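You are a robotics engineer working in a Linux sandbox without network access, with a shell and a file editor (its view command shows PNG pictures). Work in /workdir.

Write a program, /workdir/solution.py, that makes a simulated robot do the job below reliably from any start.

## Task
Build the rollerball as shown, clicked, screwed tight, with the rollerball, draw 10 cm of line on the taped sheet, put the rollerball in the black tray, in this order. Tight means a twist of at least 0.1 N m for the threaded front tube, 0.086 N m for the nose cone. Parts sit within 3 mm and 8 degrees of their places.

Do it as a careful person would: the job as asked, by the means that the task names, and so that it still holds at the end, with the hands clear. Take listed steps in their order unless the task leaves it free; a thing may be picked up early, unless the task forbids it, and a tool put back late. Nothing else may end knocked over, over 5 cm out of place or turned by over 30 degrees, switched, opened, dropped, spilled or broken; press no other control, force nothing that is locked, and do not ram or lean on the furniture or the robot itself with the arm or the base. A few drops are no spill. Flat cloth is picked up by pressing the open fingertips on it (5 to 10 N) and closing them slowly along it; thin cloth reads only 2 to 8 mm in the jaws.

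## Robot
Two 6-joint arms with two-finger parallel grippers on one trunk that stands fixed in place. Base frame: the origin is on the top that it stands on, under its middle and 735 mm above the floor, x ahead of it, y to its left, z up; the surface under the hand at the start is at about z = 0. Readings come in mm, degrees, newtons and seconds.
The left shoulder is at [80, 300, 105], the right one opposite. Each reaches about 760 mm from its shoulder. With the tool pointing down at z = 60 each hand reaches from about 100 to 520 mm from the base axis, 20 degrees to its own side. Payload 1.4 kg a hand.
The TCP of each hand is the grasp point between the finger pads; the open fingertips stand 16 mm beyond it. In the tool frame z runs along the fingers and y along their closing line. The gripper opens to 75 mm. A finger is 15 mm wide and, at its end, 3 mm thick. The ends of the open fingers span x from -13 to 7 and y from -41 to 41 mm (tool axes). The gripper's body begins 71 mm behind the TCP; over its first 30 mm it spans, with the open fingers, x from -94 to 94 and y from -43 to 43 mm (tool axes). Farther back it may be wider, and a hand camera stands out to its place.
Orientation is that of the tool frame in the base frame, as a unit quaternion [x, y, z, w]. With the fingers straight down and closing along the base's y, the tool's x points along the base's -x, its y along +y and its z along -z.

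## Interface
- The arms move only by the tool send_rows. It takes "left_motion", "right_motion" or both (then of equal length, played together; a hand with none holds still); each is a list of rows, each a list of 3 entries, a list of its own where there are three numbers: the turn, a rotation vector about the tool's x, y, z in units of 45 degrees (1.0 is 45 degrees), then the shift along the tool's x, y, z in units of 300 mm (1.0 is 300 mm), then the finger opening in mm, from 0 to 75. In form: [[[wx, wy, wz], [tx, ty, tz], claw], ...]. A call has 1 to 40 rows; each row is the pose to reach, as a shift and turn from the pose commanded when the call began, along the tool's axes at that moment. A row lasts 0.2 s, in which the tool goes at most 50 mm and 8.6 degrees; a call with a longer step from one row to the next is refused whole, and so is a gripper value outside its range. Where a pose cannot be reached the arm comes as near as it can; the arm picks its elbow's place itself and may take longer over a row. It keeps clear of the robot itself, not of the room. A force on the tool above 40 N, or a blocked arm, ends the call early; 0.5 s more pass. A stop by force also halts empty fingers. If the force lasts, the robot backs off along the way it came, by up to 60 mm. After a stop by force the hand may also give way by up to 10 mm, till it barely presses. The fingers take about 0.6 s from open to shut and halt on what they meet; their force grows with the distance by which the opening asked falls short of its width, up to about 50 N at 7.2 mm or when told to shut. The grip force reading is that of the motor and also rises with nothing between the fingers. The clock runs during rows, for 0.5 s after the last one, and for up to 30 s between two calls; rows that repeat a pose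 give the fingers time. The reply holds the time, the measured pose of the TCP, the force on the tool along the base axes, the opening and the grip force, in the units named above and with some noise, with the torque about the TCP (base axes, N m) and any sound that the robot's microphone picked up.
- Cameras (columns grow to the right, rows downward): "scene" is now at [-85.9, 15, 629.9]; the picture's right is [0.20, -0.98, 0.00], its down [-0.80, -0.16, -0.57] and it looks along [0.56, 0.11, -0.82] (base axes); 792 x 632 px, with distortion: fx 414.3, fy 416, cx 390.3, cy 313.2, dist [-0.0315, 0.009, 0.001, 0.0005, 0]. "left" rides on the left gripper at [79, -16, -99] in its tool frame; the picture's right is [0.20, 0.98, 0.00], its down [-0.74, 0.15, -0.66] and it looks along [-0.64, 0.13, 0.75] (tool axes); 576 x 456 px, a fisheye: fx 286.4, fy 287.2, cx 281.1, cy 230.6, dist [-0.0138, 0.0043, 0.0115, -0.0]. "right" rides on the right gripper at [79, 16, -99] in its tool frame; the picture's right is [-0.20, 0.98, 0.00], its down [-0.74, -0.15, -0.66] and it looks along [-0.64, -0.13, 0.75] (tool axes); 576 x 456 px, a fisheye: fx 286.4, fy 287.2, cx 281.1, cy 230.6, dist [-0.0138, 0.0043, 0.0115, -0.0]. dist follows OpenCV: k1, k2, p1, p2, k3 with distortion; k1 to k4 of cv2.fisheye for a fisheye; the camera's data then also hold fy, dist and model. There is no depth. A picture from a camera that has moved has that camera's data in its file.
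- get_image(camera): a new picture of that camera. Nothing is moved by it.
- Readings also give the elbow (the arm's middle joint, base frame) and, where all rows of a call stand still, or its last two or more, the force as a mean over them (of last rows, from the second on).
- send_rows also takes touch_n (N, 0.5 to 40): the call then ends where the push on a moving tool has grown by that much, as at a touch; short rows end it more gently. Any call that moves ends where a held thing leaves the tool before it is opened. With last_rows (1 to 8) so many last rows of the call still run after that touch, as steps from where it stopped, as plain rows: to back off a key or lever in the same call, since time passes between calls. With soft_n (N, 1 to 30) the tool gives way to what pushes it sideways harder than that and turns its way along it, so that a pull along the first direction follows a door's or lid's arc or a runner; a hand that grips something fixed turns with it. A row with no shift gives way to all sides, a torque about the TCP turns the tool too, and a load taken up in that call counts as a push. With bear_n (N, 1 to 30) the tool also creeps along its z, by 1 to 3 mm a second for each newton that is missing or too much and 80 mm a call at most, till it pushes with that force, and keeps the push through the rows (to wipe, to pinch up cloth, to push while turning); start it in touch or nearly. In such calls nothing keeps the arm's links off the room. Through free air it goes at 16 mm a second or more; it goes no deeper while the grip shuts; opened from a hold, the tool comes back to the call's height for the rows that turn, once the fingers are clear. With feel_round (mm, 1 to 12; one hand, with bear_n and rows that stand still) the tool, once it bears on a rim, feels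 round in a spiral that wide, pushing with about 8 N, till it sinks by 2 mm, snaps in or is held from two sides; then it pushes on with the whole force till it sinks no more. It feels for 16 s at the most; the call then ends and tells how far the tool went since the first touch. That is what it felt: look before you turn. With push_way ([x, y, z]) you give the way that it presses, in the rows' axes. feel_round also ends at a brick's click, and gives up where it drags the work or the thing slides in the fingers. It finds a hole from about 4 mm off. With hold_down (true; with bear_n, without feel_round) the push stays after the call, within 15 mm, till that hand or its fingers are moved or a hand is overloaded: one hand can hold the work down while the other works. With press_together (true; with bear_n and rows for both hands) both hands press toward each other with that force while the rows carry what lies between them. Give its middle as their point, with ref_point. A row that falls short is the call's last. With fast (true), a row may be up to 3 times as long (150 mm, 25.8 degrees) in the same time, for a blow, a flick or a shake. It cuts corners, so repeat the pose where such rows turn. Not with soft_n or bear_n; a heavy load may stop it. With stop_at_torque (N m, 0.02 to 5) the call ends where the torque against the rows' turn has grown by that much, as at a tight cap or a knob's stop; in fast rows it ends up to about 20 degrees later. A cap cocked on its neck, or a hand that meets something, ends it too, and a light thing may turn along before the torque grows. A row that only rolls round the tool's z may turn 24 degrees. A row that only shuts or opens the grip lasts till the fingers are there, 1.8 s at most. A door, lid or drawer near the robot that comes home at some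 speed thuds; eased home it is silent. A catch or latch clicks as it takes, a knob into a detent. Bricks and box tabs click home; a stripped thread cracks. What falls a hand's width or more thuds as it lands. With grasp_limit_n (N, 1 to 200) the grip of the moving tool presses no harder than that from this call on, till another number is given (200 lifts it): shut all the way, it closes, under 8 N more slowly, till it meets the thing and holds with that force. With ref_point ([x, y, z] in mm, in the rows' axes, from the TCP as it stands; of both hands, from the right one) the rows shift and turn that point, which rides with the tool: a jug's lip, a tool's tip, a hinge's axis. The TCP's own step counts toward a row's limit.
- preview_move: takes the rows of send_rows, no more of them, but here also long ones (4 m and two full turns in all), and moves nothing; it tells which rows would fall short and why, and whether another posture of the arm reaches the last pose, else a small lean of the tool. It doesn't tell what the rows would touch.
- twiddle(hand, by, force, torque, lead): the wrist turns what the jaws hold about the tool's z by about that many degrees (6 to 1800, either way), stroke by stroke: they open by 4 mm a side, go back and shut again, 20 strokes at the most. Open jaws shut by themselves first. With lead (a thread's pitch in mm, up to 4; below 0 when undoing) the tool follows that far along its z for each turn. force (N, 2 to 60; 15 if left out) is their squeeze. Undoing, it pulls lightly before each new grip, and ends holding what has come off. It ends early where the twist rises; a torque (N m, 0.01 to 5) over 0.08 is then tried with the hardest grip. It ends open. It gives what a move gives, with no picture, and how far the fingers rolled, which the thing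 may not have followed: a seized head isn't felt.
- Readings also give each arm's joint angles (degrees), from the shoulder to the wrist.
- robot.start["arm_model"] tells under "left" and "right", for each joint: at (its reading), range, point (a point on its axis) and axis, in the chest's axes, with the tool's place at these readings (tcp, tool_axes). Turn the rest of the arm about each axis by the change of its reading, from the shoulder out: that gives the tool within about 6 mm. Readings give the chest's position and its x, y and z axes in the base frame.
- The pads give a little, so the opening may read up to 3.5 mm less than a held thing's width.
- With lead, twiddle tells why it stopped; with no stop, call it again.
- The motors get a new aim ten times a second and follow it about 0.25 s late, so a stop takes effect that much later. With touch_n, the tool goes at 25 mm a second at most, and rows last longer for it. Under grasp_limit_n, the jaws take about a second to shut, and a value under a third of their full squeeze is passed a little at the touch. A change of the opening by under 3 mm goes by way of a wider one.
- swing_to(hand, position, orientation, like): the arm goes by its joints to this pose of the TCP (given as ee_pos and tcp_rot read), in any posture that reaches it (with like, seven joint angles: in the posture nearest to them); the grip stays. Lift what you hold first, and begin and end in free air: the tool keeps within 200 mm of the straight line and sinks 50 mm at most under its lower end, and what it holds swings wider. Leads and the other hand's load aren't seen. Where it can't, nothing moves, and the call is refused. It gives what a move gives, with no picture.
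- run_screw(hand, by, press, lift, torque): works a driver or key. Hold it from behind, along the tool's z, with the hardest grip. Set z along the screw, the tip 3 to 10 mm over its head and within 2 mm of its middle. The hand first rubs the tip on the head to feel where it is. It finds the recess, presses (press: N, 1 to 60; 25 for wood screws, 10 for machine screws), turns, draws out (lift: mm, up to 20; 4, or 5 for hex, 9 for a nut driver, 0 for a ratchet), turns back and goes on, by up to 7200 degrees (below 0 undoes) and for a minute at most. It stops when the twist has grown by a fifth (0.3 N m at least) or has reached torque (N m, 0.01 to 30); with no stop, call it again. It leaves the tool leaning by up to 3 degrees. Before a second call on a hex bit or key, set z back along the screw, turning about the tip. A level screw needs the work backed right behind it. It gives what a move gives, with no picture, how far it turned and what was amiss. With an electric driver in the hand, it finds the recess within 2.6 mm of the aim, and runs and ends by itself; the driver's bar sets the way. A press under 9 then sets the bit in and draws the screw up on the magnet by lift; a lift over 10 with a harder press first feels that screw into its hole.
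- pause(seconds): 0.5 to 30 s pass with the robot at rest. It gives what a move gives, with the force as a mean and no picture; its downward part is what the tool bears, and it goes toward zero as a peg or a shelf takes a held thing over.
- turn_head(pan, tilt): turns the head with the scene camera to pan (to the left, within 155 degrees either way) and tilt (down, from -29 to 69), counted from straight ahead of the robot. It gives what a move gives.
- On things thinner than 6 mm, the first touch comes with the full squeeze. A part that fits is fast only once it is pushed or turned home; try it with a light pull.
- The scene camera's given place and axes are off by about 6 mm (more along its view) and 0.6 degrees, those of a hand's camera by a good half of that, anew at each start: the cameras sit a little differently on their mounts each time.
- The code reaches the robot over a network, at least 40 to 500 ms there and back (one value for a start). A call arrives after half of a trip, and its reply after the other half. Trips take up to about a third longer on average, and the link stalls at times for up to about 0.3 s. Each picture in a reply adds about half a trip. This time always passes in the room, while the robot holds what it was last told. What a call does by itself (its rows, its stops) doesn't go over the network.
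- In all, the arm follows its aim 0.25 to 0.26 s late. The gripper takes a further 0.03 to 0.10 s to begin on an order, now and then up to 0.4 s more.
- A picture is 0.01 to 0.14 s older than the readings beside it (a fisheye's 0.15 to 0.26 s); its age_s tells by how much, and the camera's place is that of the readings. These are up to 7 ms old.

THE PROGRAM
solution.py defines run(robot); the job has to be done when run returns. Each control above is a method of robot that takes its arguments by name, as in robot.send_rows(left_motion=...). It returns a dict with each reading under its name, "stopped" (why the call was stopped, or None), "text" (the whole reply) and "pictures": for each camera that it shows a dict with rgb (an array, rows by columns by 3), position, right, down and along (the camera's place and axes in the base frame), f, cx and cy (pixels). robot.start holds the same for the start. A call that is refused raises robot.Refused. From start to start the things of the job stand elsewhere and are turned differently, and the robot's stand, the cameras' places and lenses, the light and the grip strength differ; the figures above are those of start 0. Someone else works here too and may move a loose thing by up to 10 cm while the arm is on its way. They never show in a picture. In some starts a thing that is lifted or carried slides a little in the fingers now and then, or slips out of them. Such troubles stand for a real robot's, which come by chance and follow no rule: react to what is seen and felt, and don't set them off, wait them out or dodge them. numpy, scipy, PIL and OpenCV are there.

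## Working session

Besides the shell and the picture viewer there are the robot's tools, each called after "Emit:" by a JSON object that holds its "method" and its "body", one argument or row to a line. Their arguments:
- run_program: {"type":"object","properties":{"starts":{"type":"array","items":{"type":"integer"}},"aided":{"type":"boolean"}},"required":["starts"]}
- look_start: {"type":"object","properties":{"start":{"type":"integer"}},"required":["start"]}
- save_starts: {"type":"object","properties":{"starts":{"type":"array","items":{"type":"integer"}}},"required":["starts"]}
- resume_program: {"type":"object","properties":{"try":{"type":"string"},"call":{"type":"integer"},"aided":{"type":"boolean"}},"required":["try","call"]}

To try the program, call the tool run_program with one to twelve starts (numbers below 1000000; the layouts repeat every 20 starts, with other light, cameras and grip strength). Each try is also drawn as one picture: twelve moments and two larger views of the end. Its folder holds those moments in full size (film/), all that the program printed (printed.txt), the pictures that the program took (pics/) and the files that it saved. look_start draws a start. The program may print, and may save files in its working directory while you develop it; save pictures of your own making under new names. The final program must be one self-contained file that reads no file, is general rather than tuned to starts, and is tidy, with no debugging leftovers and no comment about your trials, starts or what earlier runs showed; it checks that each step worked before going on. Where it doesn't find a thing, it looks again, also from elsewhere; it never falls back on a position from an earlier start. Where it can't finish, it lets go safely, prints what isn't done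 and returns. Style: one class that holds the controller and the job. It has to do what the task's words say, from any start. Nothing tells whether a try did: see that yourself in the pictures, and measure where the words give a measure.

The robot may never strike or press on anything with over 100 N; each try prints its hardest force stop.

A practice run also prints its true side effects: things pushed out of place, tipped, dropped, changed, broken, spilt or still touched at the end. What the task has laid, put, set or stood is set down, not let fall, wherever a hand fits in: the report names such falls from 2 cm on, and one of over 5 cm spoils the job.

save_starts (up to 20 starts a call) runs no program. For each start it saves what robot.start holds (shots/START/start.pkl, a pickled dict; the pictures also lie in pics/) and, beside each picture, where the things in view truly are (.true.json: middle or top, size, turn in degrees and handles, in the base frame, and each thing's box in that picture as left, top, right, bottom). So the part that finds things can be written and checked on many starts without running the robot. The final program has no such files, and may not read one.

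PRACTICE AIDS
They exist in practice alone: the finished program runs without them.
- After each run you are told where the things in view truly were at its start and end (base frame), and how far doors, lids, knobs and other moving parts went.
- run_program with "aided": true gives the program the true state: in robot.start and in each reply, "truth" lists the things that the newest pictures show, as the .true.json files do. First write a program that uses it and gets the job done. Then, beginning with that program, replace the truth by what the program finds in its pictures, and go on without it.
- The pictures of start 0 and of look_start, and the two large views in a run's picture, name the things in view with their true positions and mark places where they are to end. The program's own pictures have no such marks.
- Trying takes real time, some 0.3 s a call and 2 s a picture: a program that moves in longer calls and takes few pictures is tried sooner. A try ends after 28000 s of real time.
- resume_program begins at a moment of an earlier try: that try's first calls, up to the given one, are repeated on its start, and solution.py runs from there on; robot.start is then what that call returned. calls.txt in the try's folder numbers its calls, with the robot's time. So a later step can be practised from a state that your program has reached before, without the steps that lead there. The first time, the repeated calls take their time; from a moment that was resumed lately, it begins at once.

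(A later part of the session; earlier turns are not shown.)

```bash
cd /workdir/dev; wc -l src/*; cat src/00_head.py src/40_job.py
```

```text
   18 src/00_head.py
  125 src/10_geom.py
  120 src/20_solids.py
   76 src/25_things.py
  162 src/30_vision.py
   61 src/35_search.py
  396 src/40_job.py
  464 src/42_parts.py
  107 src/44_pen.py
   54 src/49_run.py
 1583 total
"""Build the rollerball, draw a line with it and lay it in the tray, all with the left hand.

Lengths are in mm, angles in degrees, poses are 4 x 4 matrices. Things are found by fitting the
edges of simple solids to the pictures. The same fit calibrates the arm and its camera.
"""
from functools import partial
from itertools import product
from types import SimpleNamespace as Record

import cv2
import numpy as np
from scipy.ndimage import map_coordinates
from scipy.spatial.transform import Rotation

UP = np.array([0.0, 0.0, 1.0])
JOINTS = [0, 1, 3, 4, 5, 6]  # the readings that belong to real joints


# ---------------------------------------------------------------- the job

class Job:
    def __init__(self, robot):
        self.robot = robot
        self.arm = arm_of(robot.start)
        self.sounds = ''
        self.note(robot.start)
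        self.opening = 75.0
        self.mount = inverse(self.read) @ camera_of(robot.start['pictures']['left'])
        self.values = {'offsets': np.zeros(6), 'sag': np.zeros(3), 'mount': np.zeros(6)}
        self.slack = np.zeros(6)
        self.bodies = {}
        self.built = []
        self.load = None  # the thing that the hand carries
        self.free_lanes = [0, -25, 25, -45, 45]  # how far beside the sheet's middle lines may be drawn
        self.headroom = HEADROOM
        self.table = 0.0
        self.checked = []  # the spots where the thing of this step has been looked for
        self.first_looks = iter([(250, 130), (220, 280), (220, 0), (330, 200), (160, 200), (300, 40)] * 2)
        self.caution = 0  # the extra room that the arm keeps after a trouble

    # ------------------------------------------------------------ moving

    def note(self, reply):
        self.reply = reply
        self.read = pose(reply['left_ee_pos'], Rotation.from_quat(reply['left_tcp_rot']).as_matrix())
        self.joints = np.array(reply['left_joint angles'])[JOINTS]
        self.gap = reply['left_finger_gap']
        self.sounds += reply.get('heard') or ''

    def error(self, joints):
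        return reading_error(self.arm, joints, self.values['offsets'] + self.slack, self.values['sag'])

    def tool(self):
        """The tool's true pose, as far as it is known."""
        return self.error(self.joints) @ self.read

    def azimuth(self, point):
        return heading(point[:2] - self.arm.points[0, :2])

    def posture(self, goal):
        """The joint angles for a pose of the tool, or None if it is out of reach."""
        azimuth = self.azimuth(goal[:3, 3])
        roll = wrapped(heading(goal[:3, 1]) - 90 - azimuth)
        joints = np.array([-azimuth, 10, 100, 60, 90, np.clip(roll, -110, 110)])
        for _ in range(2):
            joints, short = joints_for(self.arm, inverse(self.error(joints)) @ goal, joints, margin=1.5)
        return joints if short < 0.5 else None

    def leaning(self, goal, pivot=TIPS):
        """A pose, tilted outwards about a point of the tool as far as the arm needs to reach it."""
        point = carry(goal, pivot)
        for extra in range(0, 60, 2):
            result = turned(goal, turn(*turn(z=self.azimuth(point)) @ [0, -extra, 0]), point)
            if self.posture(result) is not None:
                return result
        return goal

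    def to_bounds(self, points):
        """How far points are from the side wall and the leaflet."""
        holder = self.frame('holder')
        ahead, left = ((points - holder[:3, 3]) @ holder[:3, :2] * np.sign(holder[0, 0])).T
        return np.minimum(WALL - left, LEAFLET + 0.3 * points[..., 2] - ahead)

    def room(self, goal, spared=()):
        """How much room the arm has at a pose: to itself, the table, the bounds and all things not spared."""
        joints = self.posture(goal)
        if joints is None:
            return -np.inf
        tool, axes, (foot, shoulder, elbow, _, wrist, _) = forward(self.arm, joints)
        camera = carry(tool, self.mount[:3, 3])
        to_itself = min(length(np.linspace(shoulder, elbow, 30) - camera).min() - 74,
                        length(foot + 40 * UP - camera) - 84, length((carry(tool, WRIST) - foot)[:2]) - 112)
        balls = hand_balls(self.opening)
        motor = [wrist + 54 * axes[4] + side * axes[3] for side in (-17, 17)]
        points = np.vstack([carry(goal, balls[:, :3]), carry(self.error(joints), [*motor, wrist, elbow])])
        gaps = [points[:, 2] - self.table, self.to_bounds(points)]
        gaps += [body.solid.distance(carry(inverse(self.local(name)), points))
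                 for name, body in self.bodies.items() if not body.held and name not in ('sheet', *spared)]
        radii = np.r_[balls[:, 3], 13, 13, 36, 76]
        return min(to_itself - self.caution, (np.min(gaps, 0) - radii - self.caution * (radii > 10)).min())

    def roomy(self, goal, spared):
        """Tells if the arm has ample room to come down to a pose and look from there."""
        return all(self.room(step, spared) > 4 - self.caution for step in (goal, self.lifted(goal)))

    def choose(self, options, plan, spared=()):
        """The first option whose poses, plan(option), leave the arm room; or else the least tight."""
        best, most = None, -8 - self.caution
        for option in options:
            room = np.inf
            for goal in plan(option):
                room = min(room, self.room(goal, spared)) if room > most else room
            if room > 0:
                return option
            if room > most:
                best, most = option, room
        if best is None:
            raise RuntimeError('the arm has no room for a step')
        return best

    def command(self, steps, **options):
        """Send poses, given as seen from the tool, as rows."""
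        rows = [[(angles(step) / 45).tolist(), (step[:3, 3] / 300).tolist(), self.opening] for step in steps]
        try:
            self.note(self.robot.send_rows(left_motion=rows, **options))
        except self.robot.Refused as refusal:
            raise RuntimeError(f'a move was refused ({refusal})') from refusal
        if self.load and self.gap < 1.5:
            thing, self.load = self.load, None
            self.expect(thing, self.frame(thing.name))
            raise LookupError(f'the {thing.name} slipped from the fingers')

    def send(self, poses, **options):
        """Lead the tool through true poses and let it come to rest. Tells if an option stopped it."""
        steps, joints, start = [np.eye(4)], self.joints, self.read
        for goal in poses:
            joints = joints_for(self.arm, inverse(self.error(joints)) @ goal, joints)[0]
            steps += glide(steps[-1], inverse(self.error(joints) @ start) @ goal, 48, 8.4)
        self.command(steps[1:] + steps[-1:], **options)
        stopped = self.reply['stopped']
        if stopped and not options:
            ahead = [inverse(self.read) @ start @ step for step in steps]
            reached = np.argmin([length(step[:3, 3]) + 3 * length(angles(step)) for step in ahead])
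            self.command(glide(np.eye(4), ahead[max(reached - 2, 0)], 30, 7))
            raise RuntimeError(f'a move was {stopped}')
        return bool(stopped)

    def move(self, goal, stride=30, **options):
        """Go straight to a pose."""
        return self.send(glide(self.tool(), goal, stride, 7), **options)

    def settle(self, goal, tolerance=0.7):
        """Go straight to a pose, and make up for what the soft joints fall short."""
        for _ in range(5):
            off = carry(goal, TIPS) - carry(self.tool(), TIPS)
            if max(length(off[:2]), abs(off[2]) / 1.5, length(angles(goal @ inverse(self.tool()))) / 2) < tolerance:
                return
            self.move(goal)
            if length(self.reply['left_contact_force']) > 7:
                break
        if length(carry(goal, TIPS) - carry(self.tool(), TIPS)) > 6 + tolerance:
            raise RuntimeError('the hand did not get to its place')

    def travel(self, goal):
        """Go to a pose through free air, turning the joints evenly."""
        end = self.posture(goal)
        if end is None:
            raise RuntimeError('a place is out of reach')
        count = int(np.abs(end - self.joints).sum() / 4) + 2
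        path = [self.error(joints) @ forward(self.arm, joints)[0]
                for joints in np.linspace(self.joints, end, count)]
        poses, last = [], self.tool()
        for here, ahead in zip(path, path[1:]):
            if length(ahead[:3, 3] - last[:3, 3]) > 38 or length(angles(ahead @ inverse(last))) > 7.5:
                poses.append(last := here)
        poses.append(goal)
        for first in range(0, len(poses), 22):
            self.send(poses[first:first + 22])

    def lifted(self, goal):
        """A pose, raised until the whole hand passes over everything on the table."""
        balls = hand_balls(self.gap)
        lowest = (carry(goal, balls[:, :3])[:, 2] - balls[:, 3]).min()
        return self.leaning(shifted(goal, max(0, self.headroom - lowest) * UP))

    def rise(self):
        goal = self.lifted(self.tool())
        if goal[2, 3] > self.tool()[2, 3] + 6:
            self.move(goal)

    def fly(self, goal):
        """Go to a pose over everything on the table, and come down to it from above."""
        self.rise()
        self.travel(self.lifted(goal))
        self.settle(self.leaning(goal), 3)

    def lower(self, goal, pivot=TIPS, touch=6, stage=12):
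        """Feel down to a pose in stages, until it is reached or something is in the way."""
        lowest, stalls = np.inf, 0
        height = (carry(self.tool(), pivot) - carry(goal, pivot))[2]
        while stalls < 2 and height > 0.7:
            step = self.leaning(shifted(goal, max(0, height - stage) * UP), pivot)
            stopped = self.move(step, touch_n=touch + 3 * stalls)
            height = (carry(self.tool(), pivot) - carry(goal, pivot))[2]
            stalls = stalls + (1 if stopped else 0.5) if height > lowest - 0.5 else int(stopped)
            lowest = min(lowest, height)

    def set_fingers(self, opening, force=200):
        self.opening, self.load = float(opening), None
        for _ in range(2):
            self.command([np.eye(4)] * 3, grasp_limit_n=force)
            if not self.reply['stopped']:
                break

    # ------------------------------------------------------------ seeing

    def look(self):
        picture = self.robot.get_image(camera='left')['pictures']['left']
        shot = Record(name=object(), lens=picture, image=picture['rgb'].astype(np.float32), maps=None,
                      read=self.read, joints=self.joints, gap=self.gap)
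        self.values[shot.name] = self.slack
        self.place('fingers', fingers(shot.gap), np.eye(4), 0, held=True)
        return shot

    def place(self, name, solid, anchor, spread, held=False, margin=0.8):
        """Say where a thing is thought to be, and how sure that is along and about its own axes."""
        self.values[name] = np.zeros(6)
        self.bodies[name] = Record(solid=solid, anchor=anchor, spread=np.maximum(spread, np.full(6, 0.01)),
                                   held=held, margin=margin)

    def local(self, name, values=None):
        """A thing's pose in the base's frame, or in the tool's if it is held."""
        return self.bodies[name].anchor @ nudge((values or self.values)[name])

    def frame(self, name):
        return self.tool() @ self.local(name) if self.bodies[name].held else self.local(name)

    def eye(self, values):
        """The camera's pose in the tool's frame."""
        return self.mount @ nudge(values['mount'])

    def camera(self, shot, values):
        error = reading_error(self.arm, shot.joints, values['offsets'] + values[shot.name], values['sag'])
        return error @ shot.read @ self.eye(values)

    def pixels(self, shot, points):
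        return to_pixels(shot.lens, carry(inverse(self.camera(shot, self.values)), points))

    def frames(self, shot, names, values):
        """The poses of things in a shot's camera."""
        hand, world = inverse(self.eye(values)), inverse(self.camera(shot, values))
        return {name: (hand if self.bodies[name].held else world) @ self.local(name, values) for name in names}

    def outline(self, shot, name, edges=None):
        self.bodies['fingers'].solid = fingers(shot.gap)
        frames = self.frames(shot, self.bodies, self.values)
        blockers = [(body.solid, frames[other], body.margin) for other, body in self.bodies.items()
                    if other not in (name, 'sheet', 'tray')]
        return outline(shot, self.bodies[name].solid, frames[name], blockers, edges)

    def fit(self, shots, names, radius=0, calibrate=False, steady=False):
        """Fit things to shots, from up to radius pixels off. Tells which share of each one's edges fits."""
        priors = {} if steady else {shot.name: (np.zeros(6), JOINT_SLACK) for shot in shots}
        priors.update({name: (np.zeros(6), self.bodies[name].spread) for name in names if name != 'fingers'})
        if calibrate:
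            priors.update(CALIBRATION)
        for reach in (7, 4, 2, 1.5) if calibrate and radius else (3, 2, 1.5):
            views = []
            for shot in shots:
                lines = {name: self.outline(shot, name) for name in names}
                found = {name: trace(shot.image, line, reach, match(shot, line, radius)[0] if radius else (0, 0))
                         for name, line in lines.items()}
                views.append(Record(lens=shot.lens, found=found, names=[shot.name, *names, *CALIBRATION],
                                    frames=lambda values, shot=shot: self.frames(shot, names, values)))
            adjust(self.values, priors, views, reach / 3)
            radius = 0
        self.slack = self.values[shots[-1].name]
        frames = views[-1].frames(self.values)
        return {name: (np.abs(misfit(shot.lens, found[name], frames[name])) < 0.7).sum()
                / max(len(lines[name].points), 15) for name in names}

    def best_of(self, shot, name, frames, radius):
        """Move a thing to that one of several poses whose outline fits a shot best. Tells how well."""
        body, scores = self.bodies[name], []
        self.values[name] = np.zeros(6)
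        for body.anchor in frames:
            line = self.outline(shot, name)
            scores.append(match(shot, line, radius)[1] * (len(line.points) > 25))
        body.anchor = frames[np.argmax(scores)]
        return max(scores)

    def best_move(self, shot, names, moves, radius, bias=0.0):
        """That one of several moves after which some things together fit a shot best, with a bias to the first."""
        frames, edges = {name: self.frame(name) for name in names}, []
        for name, frame in frames.items():
            line = self.outline(shot, name)
            edges.append(np.c_[carry(frame, line.points), line.edges[:, 3:] @ frame[:3, :3].T])
        edges, world = np.vstack(edges), inverse(self.camera(shot, self.values))
        scores = np.array([match(shot, project(shot, edges, world @ move), radius)[1] for move in moves])
        return moves[scores.argmax() if scores.max() > scores[0] + bias else 0]

    def from_above(self, shot, height, step, covers=()):
        """A level grid at a height over the table, its tones in a shot and where the shot shows it."""
        camera = self.camera(shot, self.values)
        xs, ys = np.arange(60, 600, step), np.arange(-380, 380, step) + camera[1, 3]
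        grid = np.stack(np.broadcast_arrays(xs[:, None], ys, self.table + height), -1)
        pixels = self.pixels(shot, grid)
        shown = in_picture(shot, pixels) & (sample(self.free_view(shot, covers), pixels / 4) > 0.99)
        colours = sample(shot.image, pixels)
        self.table_colour = np.median(colours[shown & (length(grid[..., :2] - camera[:2, 3]) < 300)], 0)
        return grid, tones(colours, self.table_colour), shown

    def free_view(self, shot, covers):
        """Where a shot, at a quarter of its size, is free of the hand, its load and other covers."""
        rows, columns = shot.image.shape[:2]
        rays = to_rays(shot.lens, np.moveaxis(np.mgrid[:rows:4, :columns:4][::-1], 0, -1))
        free = rays[..., 2] > 0.4
        for name, frame in self.frames(shot, self.bodies, self.values).items():
            if self.bodies[name].held or name in covers:
                free[free] = ~hidden(1000 * rays[free], self.bodies[name].solid, frame, 1.5)
        return free.astype(np.float32)

    def spot_rectangle(self, shot, size, colour, reach):
        """The pose of a flat thing of a size and a colour, within reach of the arm's foot, or None."""
        grid, tone, shown = self.from_above(shot, size[2], 3.0)
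        allowed = length(grid[..., :2] - self.arm.points[0, :2]) < reach
        score, cell, yaw = best_rectangle(colour(tone), shown, allowed, size, 3.0)
        return pose((*grid[0, 0, :2] + 3 * cell, self.table), turn(z=yaw)) if score > 0.1 else None

    def register(self, shot, landmarks=('sheet', 'holder')):
        """Correct the arm's pose in a shot by landmarks, if they show well in it."""
        slack = self.slack
        names = [name for name in landmarks if len(self.outline(shot, name).points) > 40]
        if names and min(self.fit([shot], names, radius=16).values()) < 0.4:
            self.slack = self.values[shot.name] = slack

    def lookouts(self, places):
        """Shots from high over one place after another, where the arm has room."""
        known = 'holder' in self.bodies
        for x, y in places:
            goal = self.leaning(pose((x, y, 196), pointing(min(self.azimuth((x, y)), 20), 8)))
            if known and self.room(goal, self.bodies) < -self.caution:
                continue
            self.rise()
            self.travel(goal)
            shot = self.look()
            if known:
                self.register(shot)
            yield shot

    def spot_sheet(self, shot):
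        """Look for the white sheet. Tells if it was found."""
        frame = self.spot_rectangle(shot, SHEET_SIZE, lambda tone: np.clip(tone.light, -0.1, 0.6), 450)
        if frame is None:
            return False
        self.place('sheet', SHEET, frame, (30, 30, 1.5, 0, 0, 10))
        return self.fit([shot], ['sheet', 'fingers'], radius=22, calibrate=True)['sheet'] > 0.5

    def spot_holder(self, shot):
        """Look for the green barrel in its holder. Tells if it was found."""
        grid, tone, shown = self.from_above(shot, 65, 1.5)
        _, _, stats, middles = cv2.connectedComponentsWithStats(((tone.green > 0.22) & shown).astype(np.uint8))
        frames = [pose((*grid[0, 0, :2] + 1.5 * middles[k, ::-1], self.frame('sheet')[2, 3]), turn(z=yaw))
                  for k in np.argsort(-stats[:, 4])[1:5] if stats[k, 4] > 80 for yaw in range(0, 180, 10)]
        if frames:
            self.place('holder', HOLDER, frames[0], (30, 30, 1.5, 0, 0, 10), margin=0.3)
            self.best_of(shot, 'holder', frames, 14)
            if self.fit([shot], ['holder'], radius=14)['holder'] > 0.4:
                return True
            del self.bodies['holder']
        return False

    def stand_pen(self):
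        """The pen as built so far stands in its holder, where it can lean a little."""
        lean = self.values[PEN.name] if self.built else np.zeros(6)
        solid = joined((BARREL, (0, 0, 0)), *((part.solid, part.seat * UP) for part in self.built))
        self.place(PEN.name, solid, self.frame('holder') @ pose(BARREL_FOOT * UP), (0.4, 0.4, 0.2, 0.4, 0.4, 4))
        self.values[PEN.name] = lean

    def fix(self, name):
        """From now on a thing is taken to stay where it was found."""
        body = self.bodies[name]
        self.place(name, body.solid, self.frame(name), 0, margin=body.margin)

    def calibrate(self):
        """Find the sheet and the barrel, and learn the arm's errors by looking at them from all round."""
        self.values.update(offsets=np.zeros(6), sag=np.zeros(3), mount=np.zeros(6))
        self.bodies, self.slack = {}, np.zeros(6)
        first = next((shot for shot in self.lookouts(self.first_looks) if self.spot_sheet(shot)), None)
        if first is None:
            raise RuntimeError('the taped sheet was not found')
        places = self.frame('sheet')[:2, 3] + [(-20, 100), (-60, 160), (40, 160), (-60, 0), (0, -80)]
        if not self.spot_holder(first) and not any(self.spot_holder(shot) for shot in self.lookouts(places)):
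            raise RuntimeError('the barrel was not found')
        shots, names = [first], ['sheet', 'holder', 'fingers']
        for name, back, height, yaw, tilt, opening in CALIBRATION_VIEWS:
            point = self.frame(name)[:3, 3]
            yaw += self.azimuth(point)
            self.opening = float(opening)
            views = [self.leaning(pose(point + turn(z=yaw) @ [-back * k, 0, height], pointing(yaw, tilt * k)))
                     for k in (1, 0.8, 0.6, 0.4, 0)]
            self.travel(self.choose(views, lambda view: [view], self.bodies))
            self.slack = np.zeros(6)
            self.stand_pen()
            shot = self.look()
            if self.fit([shot], names, radius=22, calibrate=True)[name] > 0.4:
                shots.append(shot)
            self.fit(shots, names, calibrate=True)
        if len(shots) < len(CALIBRATION_VIEWS) - 1:
            raise RuntimeError('the pictures of the sheet and the barrel do not agree')
        self.fix('sheet')
        self.fix('holder')
        self.stand_pen()
        self.table = self.frame('holder')[2, 3]
```

```bash
cd /workdir/dev; cat src/42_parts.py
```

```text
    # ------------------------------------------------------------ finding the loose things

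    def riders(self):
        """The names of the board and of what is on it."""
        return [name for name, body in self.bodies.items() if not body.held and self.on_board(self.frame(name)[:3, 3])]

    def set_board(self, frame):
        """Say where the board is. What is on it goes along."""
        change = frame @ inverse(self.bodies['board'].anchor)
        for name in self.riders():
            self.bodies[name].anchor = change @ self.bodies[name].anchor
        self.place('board', BOARD, frame, 0)

    def on_board(self, points):
        return (np.abs(carry(inverse(self.bodies['board'].anchor), points)[..., :2]) < np.array(BOARD_SIZE[:2]) / 2).all(-1)

    def ground(self, point):
        """The height of what a thing at this point rests on."""
        return self.bodies['board'].anchor[2, 3] + BOARD_SIZE[2] if self.on_board(point) else self.table

    def set_out(self, board):
        """Take the parts that are still to be fitted to stand at their places on the board."""
        self.place('board', BOARD, board, 0)
        self.place('pegs', PEGS, board, 0, margin=0)
        for part in PARTS[len(self.built):]:
            self.expect(part, board @ pose(part.place))

    def expect(self, thing, frame, doubt=2):
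        """Say where a thing is thought to stand or lie."""
        spread = (doubt, doubt, 0.1, 0.3, 0.3, 0) if stands(frame) else (0.3, 10, 10, 12, 1, 20 * (thing is PEN))
        self.place(thing.name, thing.solid, frame, spread)

    def lying(self, thing, point, yaw):
        """The pose of a thing that lies with its grip over a point and its top towards yaw."""
        frame = pose(rotation=turn(z=yaw) @ turn(y=thing.rest)) @ pose(-thing.grip * UP)
        return shifted(frame, (point[0], point[1], self.ground(point) - carry(frame, thing.side)[:, 2].min()))

    def sight_board(self, shot, doubt):
        """Measure where the board is, from up to so far off. Tells if it shows there."""
        before, slack = self.frame('board'), self.slack
        for shifts, radius in ((product(around(doubt, 3), around(doubt, 3), [0]), 4),
                               (product(around(4, 1), around(2, 1), around(4, 2)), 1)):
            self.set_board(self.best_move(shot, self.riders(), list(map(pose, shifts)), radius) @ self.frame('board'))
        self.place('board', BOARD, self.frame('board'), (2, 2, 2, 0.4, 0.4, 2))
        if self.fit([shot], ['board'])['board'] > 0.32:
            self.set_board(self.frame('board'))
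            return True
        self.set_board(before)
        self.slack = slack
        return False

    def find_board(self):
        """Find the board, and by the parts on it which way round it lies."""
        for shot in self.lookouts(self.frame('holder')[:2, 3] + [(30, 170), (100, 170), (-40, 170), (60, 60), (-60, 60)]):
            frame = self.spot_rectangle(shot, BOARD_SIZE, lambda tone: np.clip(tone.warm, 0, 0.5), 480)
            if frame is None:
                continue
            self.set_out(frame)
            if not self.sight_board(shot, 17):
                continue
            shot = next(self.lookouts([self.frame('board')[:2, 3]]), shot)
            if not self.sight_board(shot, 23):
                continue
            ways, scores = [self.frame('board') @ pose(rotation=turn(z=yaw)) for yaw in (0, 180)], []
            names = ['pegs'] + [part.name for part in PARTS[len(self.built):]]
            for way in ways:
                self.set_out(way)
                scores.append(sum(match(shot, self.outline(shot, name), 3)[1] for name in names))
            self.set_out(ways[np.argmax(scores)])
            return
        raise RuntimeError('the board with the parts was not found')

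    def sight(self, thing, radius):
        """Measure from close by where a thing is, from up to radius pixels off."""
        shot, frame = self.look(), self.frame(thing.name)
        if thing is PEN and stands(frame):
            shares = self.fit([shot], ['holder', PEN.name], radius=8)
        elif self.on_board(frame[:3, 3]):
            if not self.sight_board(shot, 6 + radius // 2):
                self.find_board()
                raise RuntimeError('the board is not where it was')
            self.expect(thing, self.frame(thing.name))
            shares = self.fit([shot], [thing.name], radius=8 if stands(frame) else radius, steady=True)
        else:
            self.expect(thing, frame)
            shares = self.fit([shot], [thing.name], radius=radius)
        if shares[thing.name] < (0.18 if self.caution else 0.27 - thing.faint):
            self.expect(thing, frame)
            raise LookupError(f'the {thing.name} is not where it was expected')

    def likeness(self, shot, thing, frame):
        """How well a thing at a pose agrees with a shot in its edges and colour: above 0 is better than chance."""
        self.expect(thing, frame)
        line, skin = self.outline(shot, thing.name), self.outline(shot, thing.name, thing.skin)
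        if min(len(line.points), len(skin.points)) < 6:
            return 0.0
        shift, score = match(shot, line, 6)
        colour = np.median(sample(shot.image, skin.pixels + shift), 0)
        strange = strangeness(tones(colour, self.table_colour), thing)
        shown = min(len(line.points) / (1.5 * thing.height + 4 * thing.radius), 1)
        self.dbg = np.array([score, clutter(shot, line.pixels + shift), strange, shown])
        return shown * (score + thing.faint - 0.1 - clutter(shot, line.pixels + shift) - 0.15 * np.clip(strange - 1, 0, 3))

    def hints(self, shot, thing):
        """The cells of each patch on the board or on the table that might be a thing."""
        for ground in (BOARD_SIZE[2], 0):
            covers = set(self.bodies) - {thing.name, 'sheet', 'board' if ground else None}
            grid, tone, shown = self.from_above(shot, ground + min(thing.radius, 6), 1.5, covers)
            shown &= self.on_board(grid) == bool(ground)
            if shown.any():
                yield from (grid[patch] for patch in patches(tone, shown, thing))

    def readings(self, shot, thing, cells):
        """For each way in which a patch of cells may be a thing, the poses to try."""
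        point, axis = cells.mean(0), np.linalg.eigh(np.cov(cells.T))[1][:, -1]
        centre, extent = thing.skin[:, 2].mean(), np.ptp(cells @ axis)
        size = 2 * np.hypot(centre, thing.radius)

        def lying(yaws, middle):
            return [self.lying(thing, point + turn(z=yaw)[:, 0] * (thing.grip - middle), yaw) for yaw in yaws]

        if not 0.3 * size < extent < 1.6 * size + 20:
            return []
        if thing is REFILL:
            plugs = [(way, self.pixels(shot, point - way * (extent + PLUG) / 2)) for way in (axis, -axis)]
            return [lying(heading(way) + np.array([0, -2, 2]), PLUG + extent / 2) for way, plug in plugs
                    if sample(shot.image, plug[None]).mean() < 0.6 * self.table_colour.mean()]
        if thing is PEN:
            return [lying(heading(axis) + np.array([0, -3, 3, 180, 177, 183]), centre)]
        return [lying(range(0, 360, 20), centre), [pose((*point[:2], self.ground(point)))]]

    def guesses(self, shot, thing, around, reach):
        """The poses, within reach of a point, in which a shot may show a thing standing or lying."""
        eye, found = self.camera(shot, self.values)[:3, 3], []
        for cells in self.hints(shot, thing):
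            radius = int(4000 / length(cells.mean(0) - eye))
            for frames in self.readings(shot, thing, cells) if length((cells.mean(0) - around)[:2]) < reach else ():
                self.expect(thing, frames[0])
                self.best_of(shot, thing.name, frames, radius)
                self.expect(thing, self.frame(thing.name), doubt=10)
                self.fit([shot], [thing.name], radius=radius, steady=True)
                found.append(self.frame(thing.name))
        return [frame for frame in found if self.has_room(thing, frame)]

    def has_room(self, thing, frame):
        """Tells if a thing at a pose would be clear of the other things."""
        axis = carry(frame, np.outer(np.linspace(0, thing.height, 9), UP))
        gaps = [body.solid.distance(carry(inverse(self.frame(name)), axis)) for name, body in self.bodies.items()
                if name not in (thing.name, 'sheet', 'board', 'pegs')]
        return np.median(np.min([self.to_bounds(axis) + 10, *gaps], 0)) > 5

    def inspect(self, thing, spot, frames=()):
        """Look at a spot from two sides. Tells if a thing is there, in one of the poses given or in any."""
        shots, self.opening = [], 24.0
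        for side in (-1, 1):
            views = (self.leaning(pose(spot + (0, aside, height), pointing(self.azimuth(spot) + side * yaw, 0)))
                     for aside in (0, -35, -70) for height in (60, 100, 140, 190) for yaw in (35, 20, 50, 5))
            view = next((view for view in views if self.roomy(view, [thing.name] * (not frames))), None)
            if view is None:
                return False
            self.fly(view)
            shots.append(self.look())
            self.register(shots[-1], ['board'] if self.on_board(spot) else ['sheet', 'holder'])
            self.from_above(shots[-1], 0, 3)
        frames = frames or [frame for shot in shots for frame in self.guesses(shot, thing, spot, 20 + thing.height / 4)]
        scores = [np.mean([self.likeness(shot, thing, frame) for shot in shots]) for frame in frames]
        for k in np.argsort(scores)[::-1][:3]: print('  inspect', thing.name[-5:], frames[k][:3, 3].round(), 'S' if stands(frames[k]) else round(bearing(frames[k])), round(scores[k], 2), [(self.likeness(shot, thing, frames[k]), self.dbg)[1] for shot in shots])
        if max(scores, default=0) < 0.07:
            return False
        self.expect(thing, frames[np.argmax(scores)])
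        self.fit(shots, [thing.name], radius=6)
        return True

    def perches(self, thing):
        """Where a thing may have dropped into: the pen in its holder, a part on the pen or on its peg."""
        if thing is PEN:
            return [[self.frame('holder') @ pose(BARREL_FOOT * UP)]]
        heights = [thing.seat + thing.turns] + [thing.mouth] * int(thing.mouth < self.pen_top())
        return [self.frame(PEN.name) @ pose(height * UP) for height in heights], [self.frame('board') @ pose(thing.place)]

    def search(self, thing):
        """Look all over the table for a thing, and check the likeliest spots from close by."""
        last, holder, centre = self.frame(thing.name), self.frame('holder')[:3, 3], thing.skin[:, 2].mean() * UP
        for frames in self.perches(thing):
            self.expect(thing, frames[0])
            if length(last[:2, 3] - frames[0][:2, 3]) < 30 and self.inspect(thing, carry(frames[0], thing.height * UP), frames):
                return
        if 'tray' not in self.bodies:
            self.find_tray()
        places = holder[:2] + np.array([(x, y) for x in (-50, 30, 110) for y in (-130, -30, 70, 170)])
        places = places[length(places - self.arm.points[0, :2]) > 190]
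        places = places[np.argsort(length(places - last[:2, 3]))]
        sightings = []
        for first in range(0, len(places), 4):
            for shot in self.lookouts(places[first:first + 4]):
                sightings.append([(carry(frame, centre), self.likeness(shot, thing, frame) + 0.1 - thing.faint)
                                  for frame in self.guesses(shot, thing, self.arm.points[0], 500)])
            for _ in range(2):
                spots = [spot for seen in sightings for spot, _ in seen]
                votes = [sum(max([0] + [weight for other, weight in seen if length(other - spot) < 12]) for seen in sightings)
                         * 200 / (200 + length(spot[:2] - last[:2, 3]))
                         * 0.3 ** sum(length(spot - other) < 20 for other in self.checked) for spot in spots]
                print('  votes', [(spots[k].round(), round(votes[k], 2)) for k in np.argsort(votes)[::-1][:12:3]])
                if max(votes, default=0) < 0.1:
                    break
                self.checked.append(spots[np.argmax(votes)])
                if self.inspect(thing, self.checked[-1]):
                    return
        self.expect(thing, last)
        raise LookupError(f'the {thing.name} was not found')

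    # ------------------------------------------------------------ picking up and laying down

    def holds(self, thing):
        return self.opening == 0 and 1.4 * thing.radius - 1 < self.gap < 2 * thing.radius + 1.5

    def pitch(self, thing):
        """By how much the tool is tilted to the thing it holds: 0 is from its top, 90 from its side."""
        axis = self.local(thing.name)[:3, 2]
        return np.degrees(np.arctan2(-axis[0], -axis[2]))

    def grasp(self, thing, way, frame=None):
        """The tool's pose that grips a thing at a yaw to its bearing and a tilt, just off the ground."""
        frame = self.frame(thing.name) if frame is None else frame
        from_above = stands(frame) and thing is not PEN
        point = carry(frame, (thing.grip if from_above else max(thing.grip, 7)) * UP)
        goal = pose(point, pointing(bearing(frame) + way[0], way[1])) @ pose(-TIPS if from_above else -PADS)
        lowest = carry(goal, [(6.5, 0, 15), (-4.4, 0, 16)])[:, 2].min()
        return shifted(goal, max(0, self.ground(point) + (2.5 if thing is PEN else 1.3) - lowest) * UP)

    def lying_ways(self, thing):
        """The grips on a lying thing that serve: to draw with the pen, to hold a part upright."""
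        return [(0, 30), (180, -30)] if thing is PEN else [(0, -35), (0, -30), (0, -24)]

    def ways(self, thing):
        """The ways to grip a thing where it is, the best first."""
        frame = self.frame(thing.name)
        azimuth = self.azimuth(frame[:3, 3])
        if not stands(frame):
            return self.lying_ways(thing) + [(yaw, tilt) for tilt in (0, 15, -15, 30) for yaw in (0, 180)]
        if thing is PEN:
            return sorted(((yaw, 55) for yaw in range(0, 360, 60)),
                          key=lambda way: abs(wrapped(bearing(frame) + way[0] - azimuth - 25)))
        tilts = {0, 5, thing.tilt} | ({22, 30, 40, 50} if thing.grip > 10 else set())
        ways = sorted(((yaw, tilt) for yaw in range(-70, 71, 10) for tilt in tilts),
                      key=lambda way: abs(way[0]) + 4 * abs(way[1] - thing.tilt) * (1 + (way[1] < thing.tilt)))
        return [(min(azimuth, 0) + yaw - bearing(frame), tilt) for yaw, tilt in ways]

    def pick(self, thing):
        """Come down over a thing, measuring its place on the way, grip it and lift it."""
        standing = stands(self.frame(thing.name))

        def hover(way):
            if standing:
                return shifted(self.grasp(thing, way), (thing.height - thing.grip + 15) * UP)
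            return shifted(self.grasp(thing, (way[0], 0)), 60 * UP)

        self.rise()
        self.opening = 2 * thing.radius + (16 if standing and thing is not PEN else 22)
        way = self.choose(self.ways(thing), lambda way: (self.grasp(thing, way), self.lifted(hover(way))), [thing.name])
        self.fly(hover(way))
        self.sight(thing, 25)
        if not standing:
            self.travel(self.leaning(shifted(self.grasp(thing, way), 30 * UP)))
        self.move(shifted(self.grasp(thing, way), 4 * UP))
        self.grip(thing, way)

    def grip(self, thing, way):
        """With the fingers round a thing, measure its place again, shut them and lift it."""
        self.sight(thing, 6)
        self.settle(shifted(self.grasp(thing, way), 4 * UP))
        self.lower(self.grasp(thing, way), touch=4)
        if self.reply['left_contact_force'][2] > 6:
            self.move(shifted(self.tool(), self.reply['left_contact_force'][2] / 6 * UP))
        self.set_fingers(0)
        if not self.holds(thing):
            raise LookupError(f'the fingers missed the {thing.name}')
        self.take(thing)
        self.move(shifted(self.tool(), (40 if thing is PEN else 25) * UP), stride=10)

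    def take(self, thing):
        """The fingers have shut on a thing, which centres it between them."""
        held = inverse(self.tool()) @ self.frame(thing.name)
        pitch = np.degrees(np.arctan2(-held[0, 2], -held[2, 2]))
        grip = carry(held, thing.grip * UP) * [1, 0, 1]
        self.place(thing.name, thing.solid, pose(grip, turn(y=180 + pitch)) @ pose(-thing.grip * UP),
                   (2, 0.02, 1.5, 0.3, 2, 0), held=True)
        self.load = thing

    def follow_slide(self, shot):
        """Find how far the pen has slid along itself and swung in the fingers."""
        tool, held, steps = self.tool(), self.local(PEN.name), around(30, 2)
        back = inverse(tool @ held)
        moves = [tool @ turned(held, turn(y=swing), PADS) @ pose(slide * UP) @ back for swing in steps for slide in steps]
        held = inverse(tool) @ self.best_move(shot, [PEN.name], moves, 3, bias=0.06) @ tool @ held
        self.place(PEN.name, PEN.solid, held, (1.5, 0.5, 1.5, 1, 1, 0), held=True)

    def watch(self, thing, others=()):
        """Measure how a held thing sits in the fingers, and where other things are."""
        shot = self.look()
        if thing is PEN:
            self.follow_slide(shot)
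        shares = self.fit([shot], [*others, thing.name], radius=6)
        print('  held', thing.name[-5:], round(shares[thing.name], 2), round(match(shot, self.outline(shot, thing.name), 1)[1], 2), self.local(thing.name)[:3, 3].round(1), round(self.pitch(thing), 1), self.gap)
        return shot

    def carrying(self, thing, along, point, yaw, lean=0):
        """The tool's pose that brings a spot on a held thing's axis to a point, leaning towards yaw."""
        return pose(point, turn(z=yaw) @ turn(y=lean)) @ pose(-along * UP) @ inverse(self.local(thing.name))

    def lay(self, thing):
        """Lay a held thing on the sheet, turned so that it can be gripped in a way that serves.

        It would roll away, so if possible the fingers stay round it while the hand tilts to the new grip.
        """
        self.watch(thing)
        point, pitch = self.frame('sheet')[:3, 3] + (10, 15, 0), self.pitch(thing)
        flipped = bool(pitch < 0)
        way = self.lying_ways(thing)[flipped and thing is PEN]

        def laying(yaw, above):
            spot = carry(self.lying(thing, point, yaw), thing.grip * UP) + above * UP
            return self.carrying(thing, thing.grip, spot, yaw + 180 * flipped, -thing.rest if flipped else thing.rest)

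        yaw = self.choose(
            self.azimuth(point) + np.array([-90, -80, -100, -70, 90, 80, 100, 70]),
            lambda yaw: (laying(yaw, 1), laying(yaw, 50), self.grasp(thing, way, self.lying(thing, point, yaw))))
        self.fly(laying(yaw, 50))
        self.lower(laying(yaw, -4), touch=4, stage=30)
        left = self.frame(thing.name)
        self.set_fingers(2 * thing.radius + 7)
        self.expect(thing, self.lying(thing, carry(left, thing.grip * UP), heading(left[:3, 2])))
        if flipped and thing is not PEN:
            self.move(shifted(self.tool(), 25 * UP))
            return
        tilts = np.linspace(pitch - (-thing.rest if flipped else thing.rest), way[1], 12)
        self.send([shifted(self.grasp(thing, (way[0], tilt)), 3 * UP) for tilt in tilts])
        self.grip(thing, way)

    def fetch(self, thing, least, most):
        """Get a thing into the hand at a pitch within limits; if need be, lay it down and grip it anew."""
        for _ in range(3):
            if not self.load:
                self.pick(thing)
            if thing is PEN:
                self.headroom = 75
            if least < (abs(self.pitch(thing)) if thing is PEN else self.pitch(thing)) < most:
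                return
            self.lay(thing)
        raise RuntimeError(f'the {thing.name} could not be gripped in a way that serves')

    # ------------------------------------------------------------ building

    def pen_top(self):
        return max([BARREL_LENGTH] + [part.seat + part.height for part in self.built])

    def on_pen(self, part):
        """Where a part's lower end is in the pen's frame."""
        return carry(inverse(self.frame(PEN.name)), self.frame(part.name)[:3, 3])

    def over_pen(self, part, height, yaw, off=(0, 0)):
        """The tool's pose that holds a part upright with its lower end on the pen's axis, or a little off it."""
        on_pen = min(height, self.pen_top())
        point = carry(self.frame(PEN.name), on_pen * UP) + turn(z=yaw) @ (*off, height - on_pen)
        return self.carrying(part, 0, point, yaw)

    def foot(self, part):
        return self.local(part.name)[:3, 3]

    def aim(self, part, height, yaw, off):
        """Bring a held part's lower end over the pen, until the camera shows it there."""
        for _ in range(5):
            self.watch(part, ['sheet', 'holder', PEN.name])
            goal = self.over_pen(part, height, yaw, off)
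            wrong = self.frame(part.name)[:3, 3] - carry(goal, self.foot(part))
            if length(wrong[:2]) < 0.8 and abs(wrong[2]) < 3:
                return
            self.settle(self.leaning(goal, self.foot(part)))

    def put_on(self, part):
        """Lower a held part into its place on the pen and let go of it."""
        top = self.pen_top()
        yaw = self.choose(
            self.azimuth(self.frame(PEN.name)[:3, 3]) + np.array([0, 20, -20, 40, -40, 60, -60, 80, -80]),
            lambda yaw: (self.over_pen(part, part.stop, yaw), self.leaning(self.over_pen(part, top + 16, yaw))), [PEN.name])
        self.rise()
        self.travel(self.leaning(self.over_pen(part, top + 16, yaw), self.foot(part)))
        for tries, off in enumerate(((0, 0), (0, 0), (1.8, 0), (-1.8, 0), (0, 1.2), (0, -1.2), (3.5, 0), (-3.5, 0))):
            self.aim(part, top + 4 + tries, yaw, off)
            if part.mouth < top:
                self.lower(self.over_pen(part, part.mouth + 5, yaw, off), self.foot(part), stage=30)
                if self.on_pen(part)[2] < top - 3:
                    self.aim(part, part.mouth + 3, yaw, off)
            self.sounds = ''
            self.lower(self.over_pen(part, part.stop - 2, yaw, off), self.foot(part))
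            if part is REFILL and 'snap' not in self.sounds and self.on_pen(part)[2] < part.mouth - 10:
                self.lower(self.over_pen(part, part.stop - 8, yaw), self.foot(part), touch=14)
            self.watch(part, ['sheet', 'holder', PEN.name])
            print(' ', part.name[-5:], (self.on_pen(part) - part.stop * UP).round(1), self.values[part.name].round(1), self.gap)
            if 'snap' in self.sounds if part is REFILL else self.on_pen(part)[2] < part.stop + 2.5:
                self.set_fingers(2 * part.radius + 14)
                self.place(part.name, part.solid, self.frame(PEN.name) @ pose((part.seat + part.turns) * UP), 0)
                return
            self.move(self.leaning(shifted(self.tool(), (top + 6 + tries - self.on_pen(part)[2]) * UP), self.foot(part)))
        raise RuntimeError(f'the {part.name} did not go on')

    def twist(self, angle, lead=0.0, **options):
        """Turn the hand clockwise about the upright through the fingertips. Tells if it was stopped."""
        tool = self.tool()
        tips = carry(tool, TIPS[2] * UP)
        return self.send([shifted(turned(tool, turn(z=-done), tips), -lead * done / 360 * UP)
                          for done in np.linspace(0, angle, int(angle / 8) + 2)[1:]], **options)

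    def upright_over(self, part, height, yaw):
        """The tool's pose, along the pen's axis, that grips a part whose lower end is at a height."""
        point = carry(self.frame('holder'), (BARREL_FOOT + height + part.grip) * UP)
        return self.leaning(pose(point, pointing(yaw, 0)) @ pose(-TIPS[2] * UP))

    def regrip(self, part, height, force):
        """Let go of a part on the pen, turn the wrist back and take hold of it again."""
        self.set_fingers(2 * part.radius + 14)
        back = (self.joints[5] - 100) * 1.1
        self.command([pose(rotation=turn(z=angle)) for angle in np.linspace(0, back, int(abs(back) / 23) + 2)[1:]])
        self.settle(self.upright_over(part, height, heading(self.tool()[:3, 1]) - 90), 1)
        self.set_fingers(0, force)
        if not self.holds(part):
            raise LookupError(f'the fingers missed the {part.name} on the pen')

    def screw(self, part):
        """Run a part down its thread with a light grip, then twist it tight with a hard one."""
        goal = self.upright_over(part, part.stop, self.azimuth(self.frame('holder')[:3, 3]))
        if length(angles(goal @ inverse(self.tool()))) > 25:
            self.fly(goal)
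        self.move(goal)
        done, stopped = 0, False
        while not (stopped and done > 360 * (part.turns - 1.5)):
            if done > 360 * (part.turns + 3):
                raise RuntimeError(f'the thread of the {part.name} did not take')
            self.regrip(part, part.seat + max(part.turns - done / 360, 0), 25)
            before = heading(self.tool()[:3, 1])
            stopped = self.twist(225, lead=1, stop_at_torque=0.1)
            done += max((before - heading(self.tool()[:3, 1]) + 20) % 360 - 20, 90)
        self.regrip(part, part.seat, 200)
        twists = [0]
        while np.mean(twists[-2:]) < TIGHT:
            if len(twists) > 30:
                raise RuntimeError(f'the {part.name} did not get tight')
            self.twist(6)
            twists.append(self.reply['left_moment'][2])
        print('  tight', round(done), twists)
        self.set_fingers(2 * part.radius + 14)

    def fit_part(self, part):
        """Put a part on the pen, unless it has fallen into its place, and screw it tight if it has a thread."""
        if self.load or part is REFILL or length(self.on_pen(part) - (part.seat + part.turns) * UP) > 6:
            self.fetch(part, -10, 85)
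            self.put_on(part)
        if part.turns:
            self.screw(part)
        del self.bodies[part.name]
        self.built.append(part)
        self.stand_pen()
```

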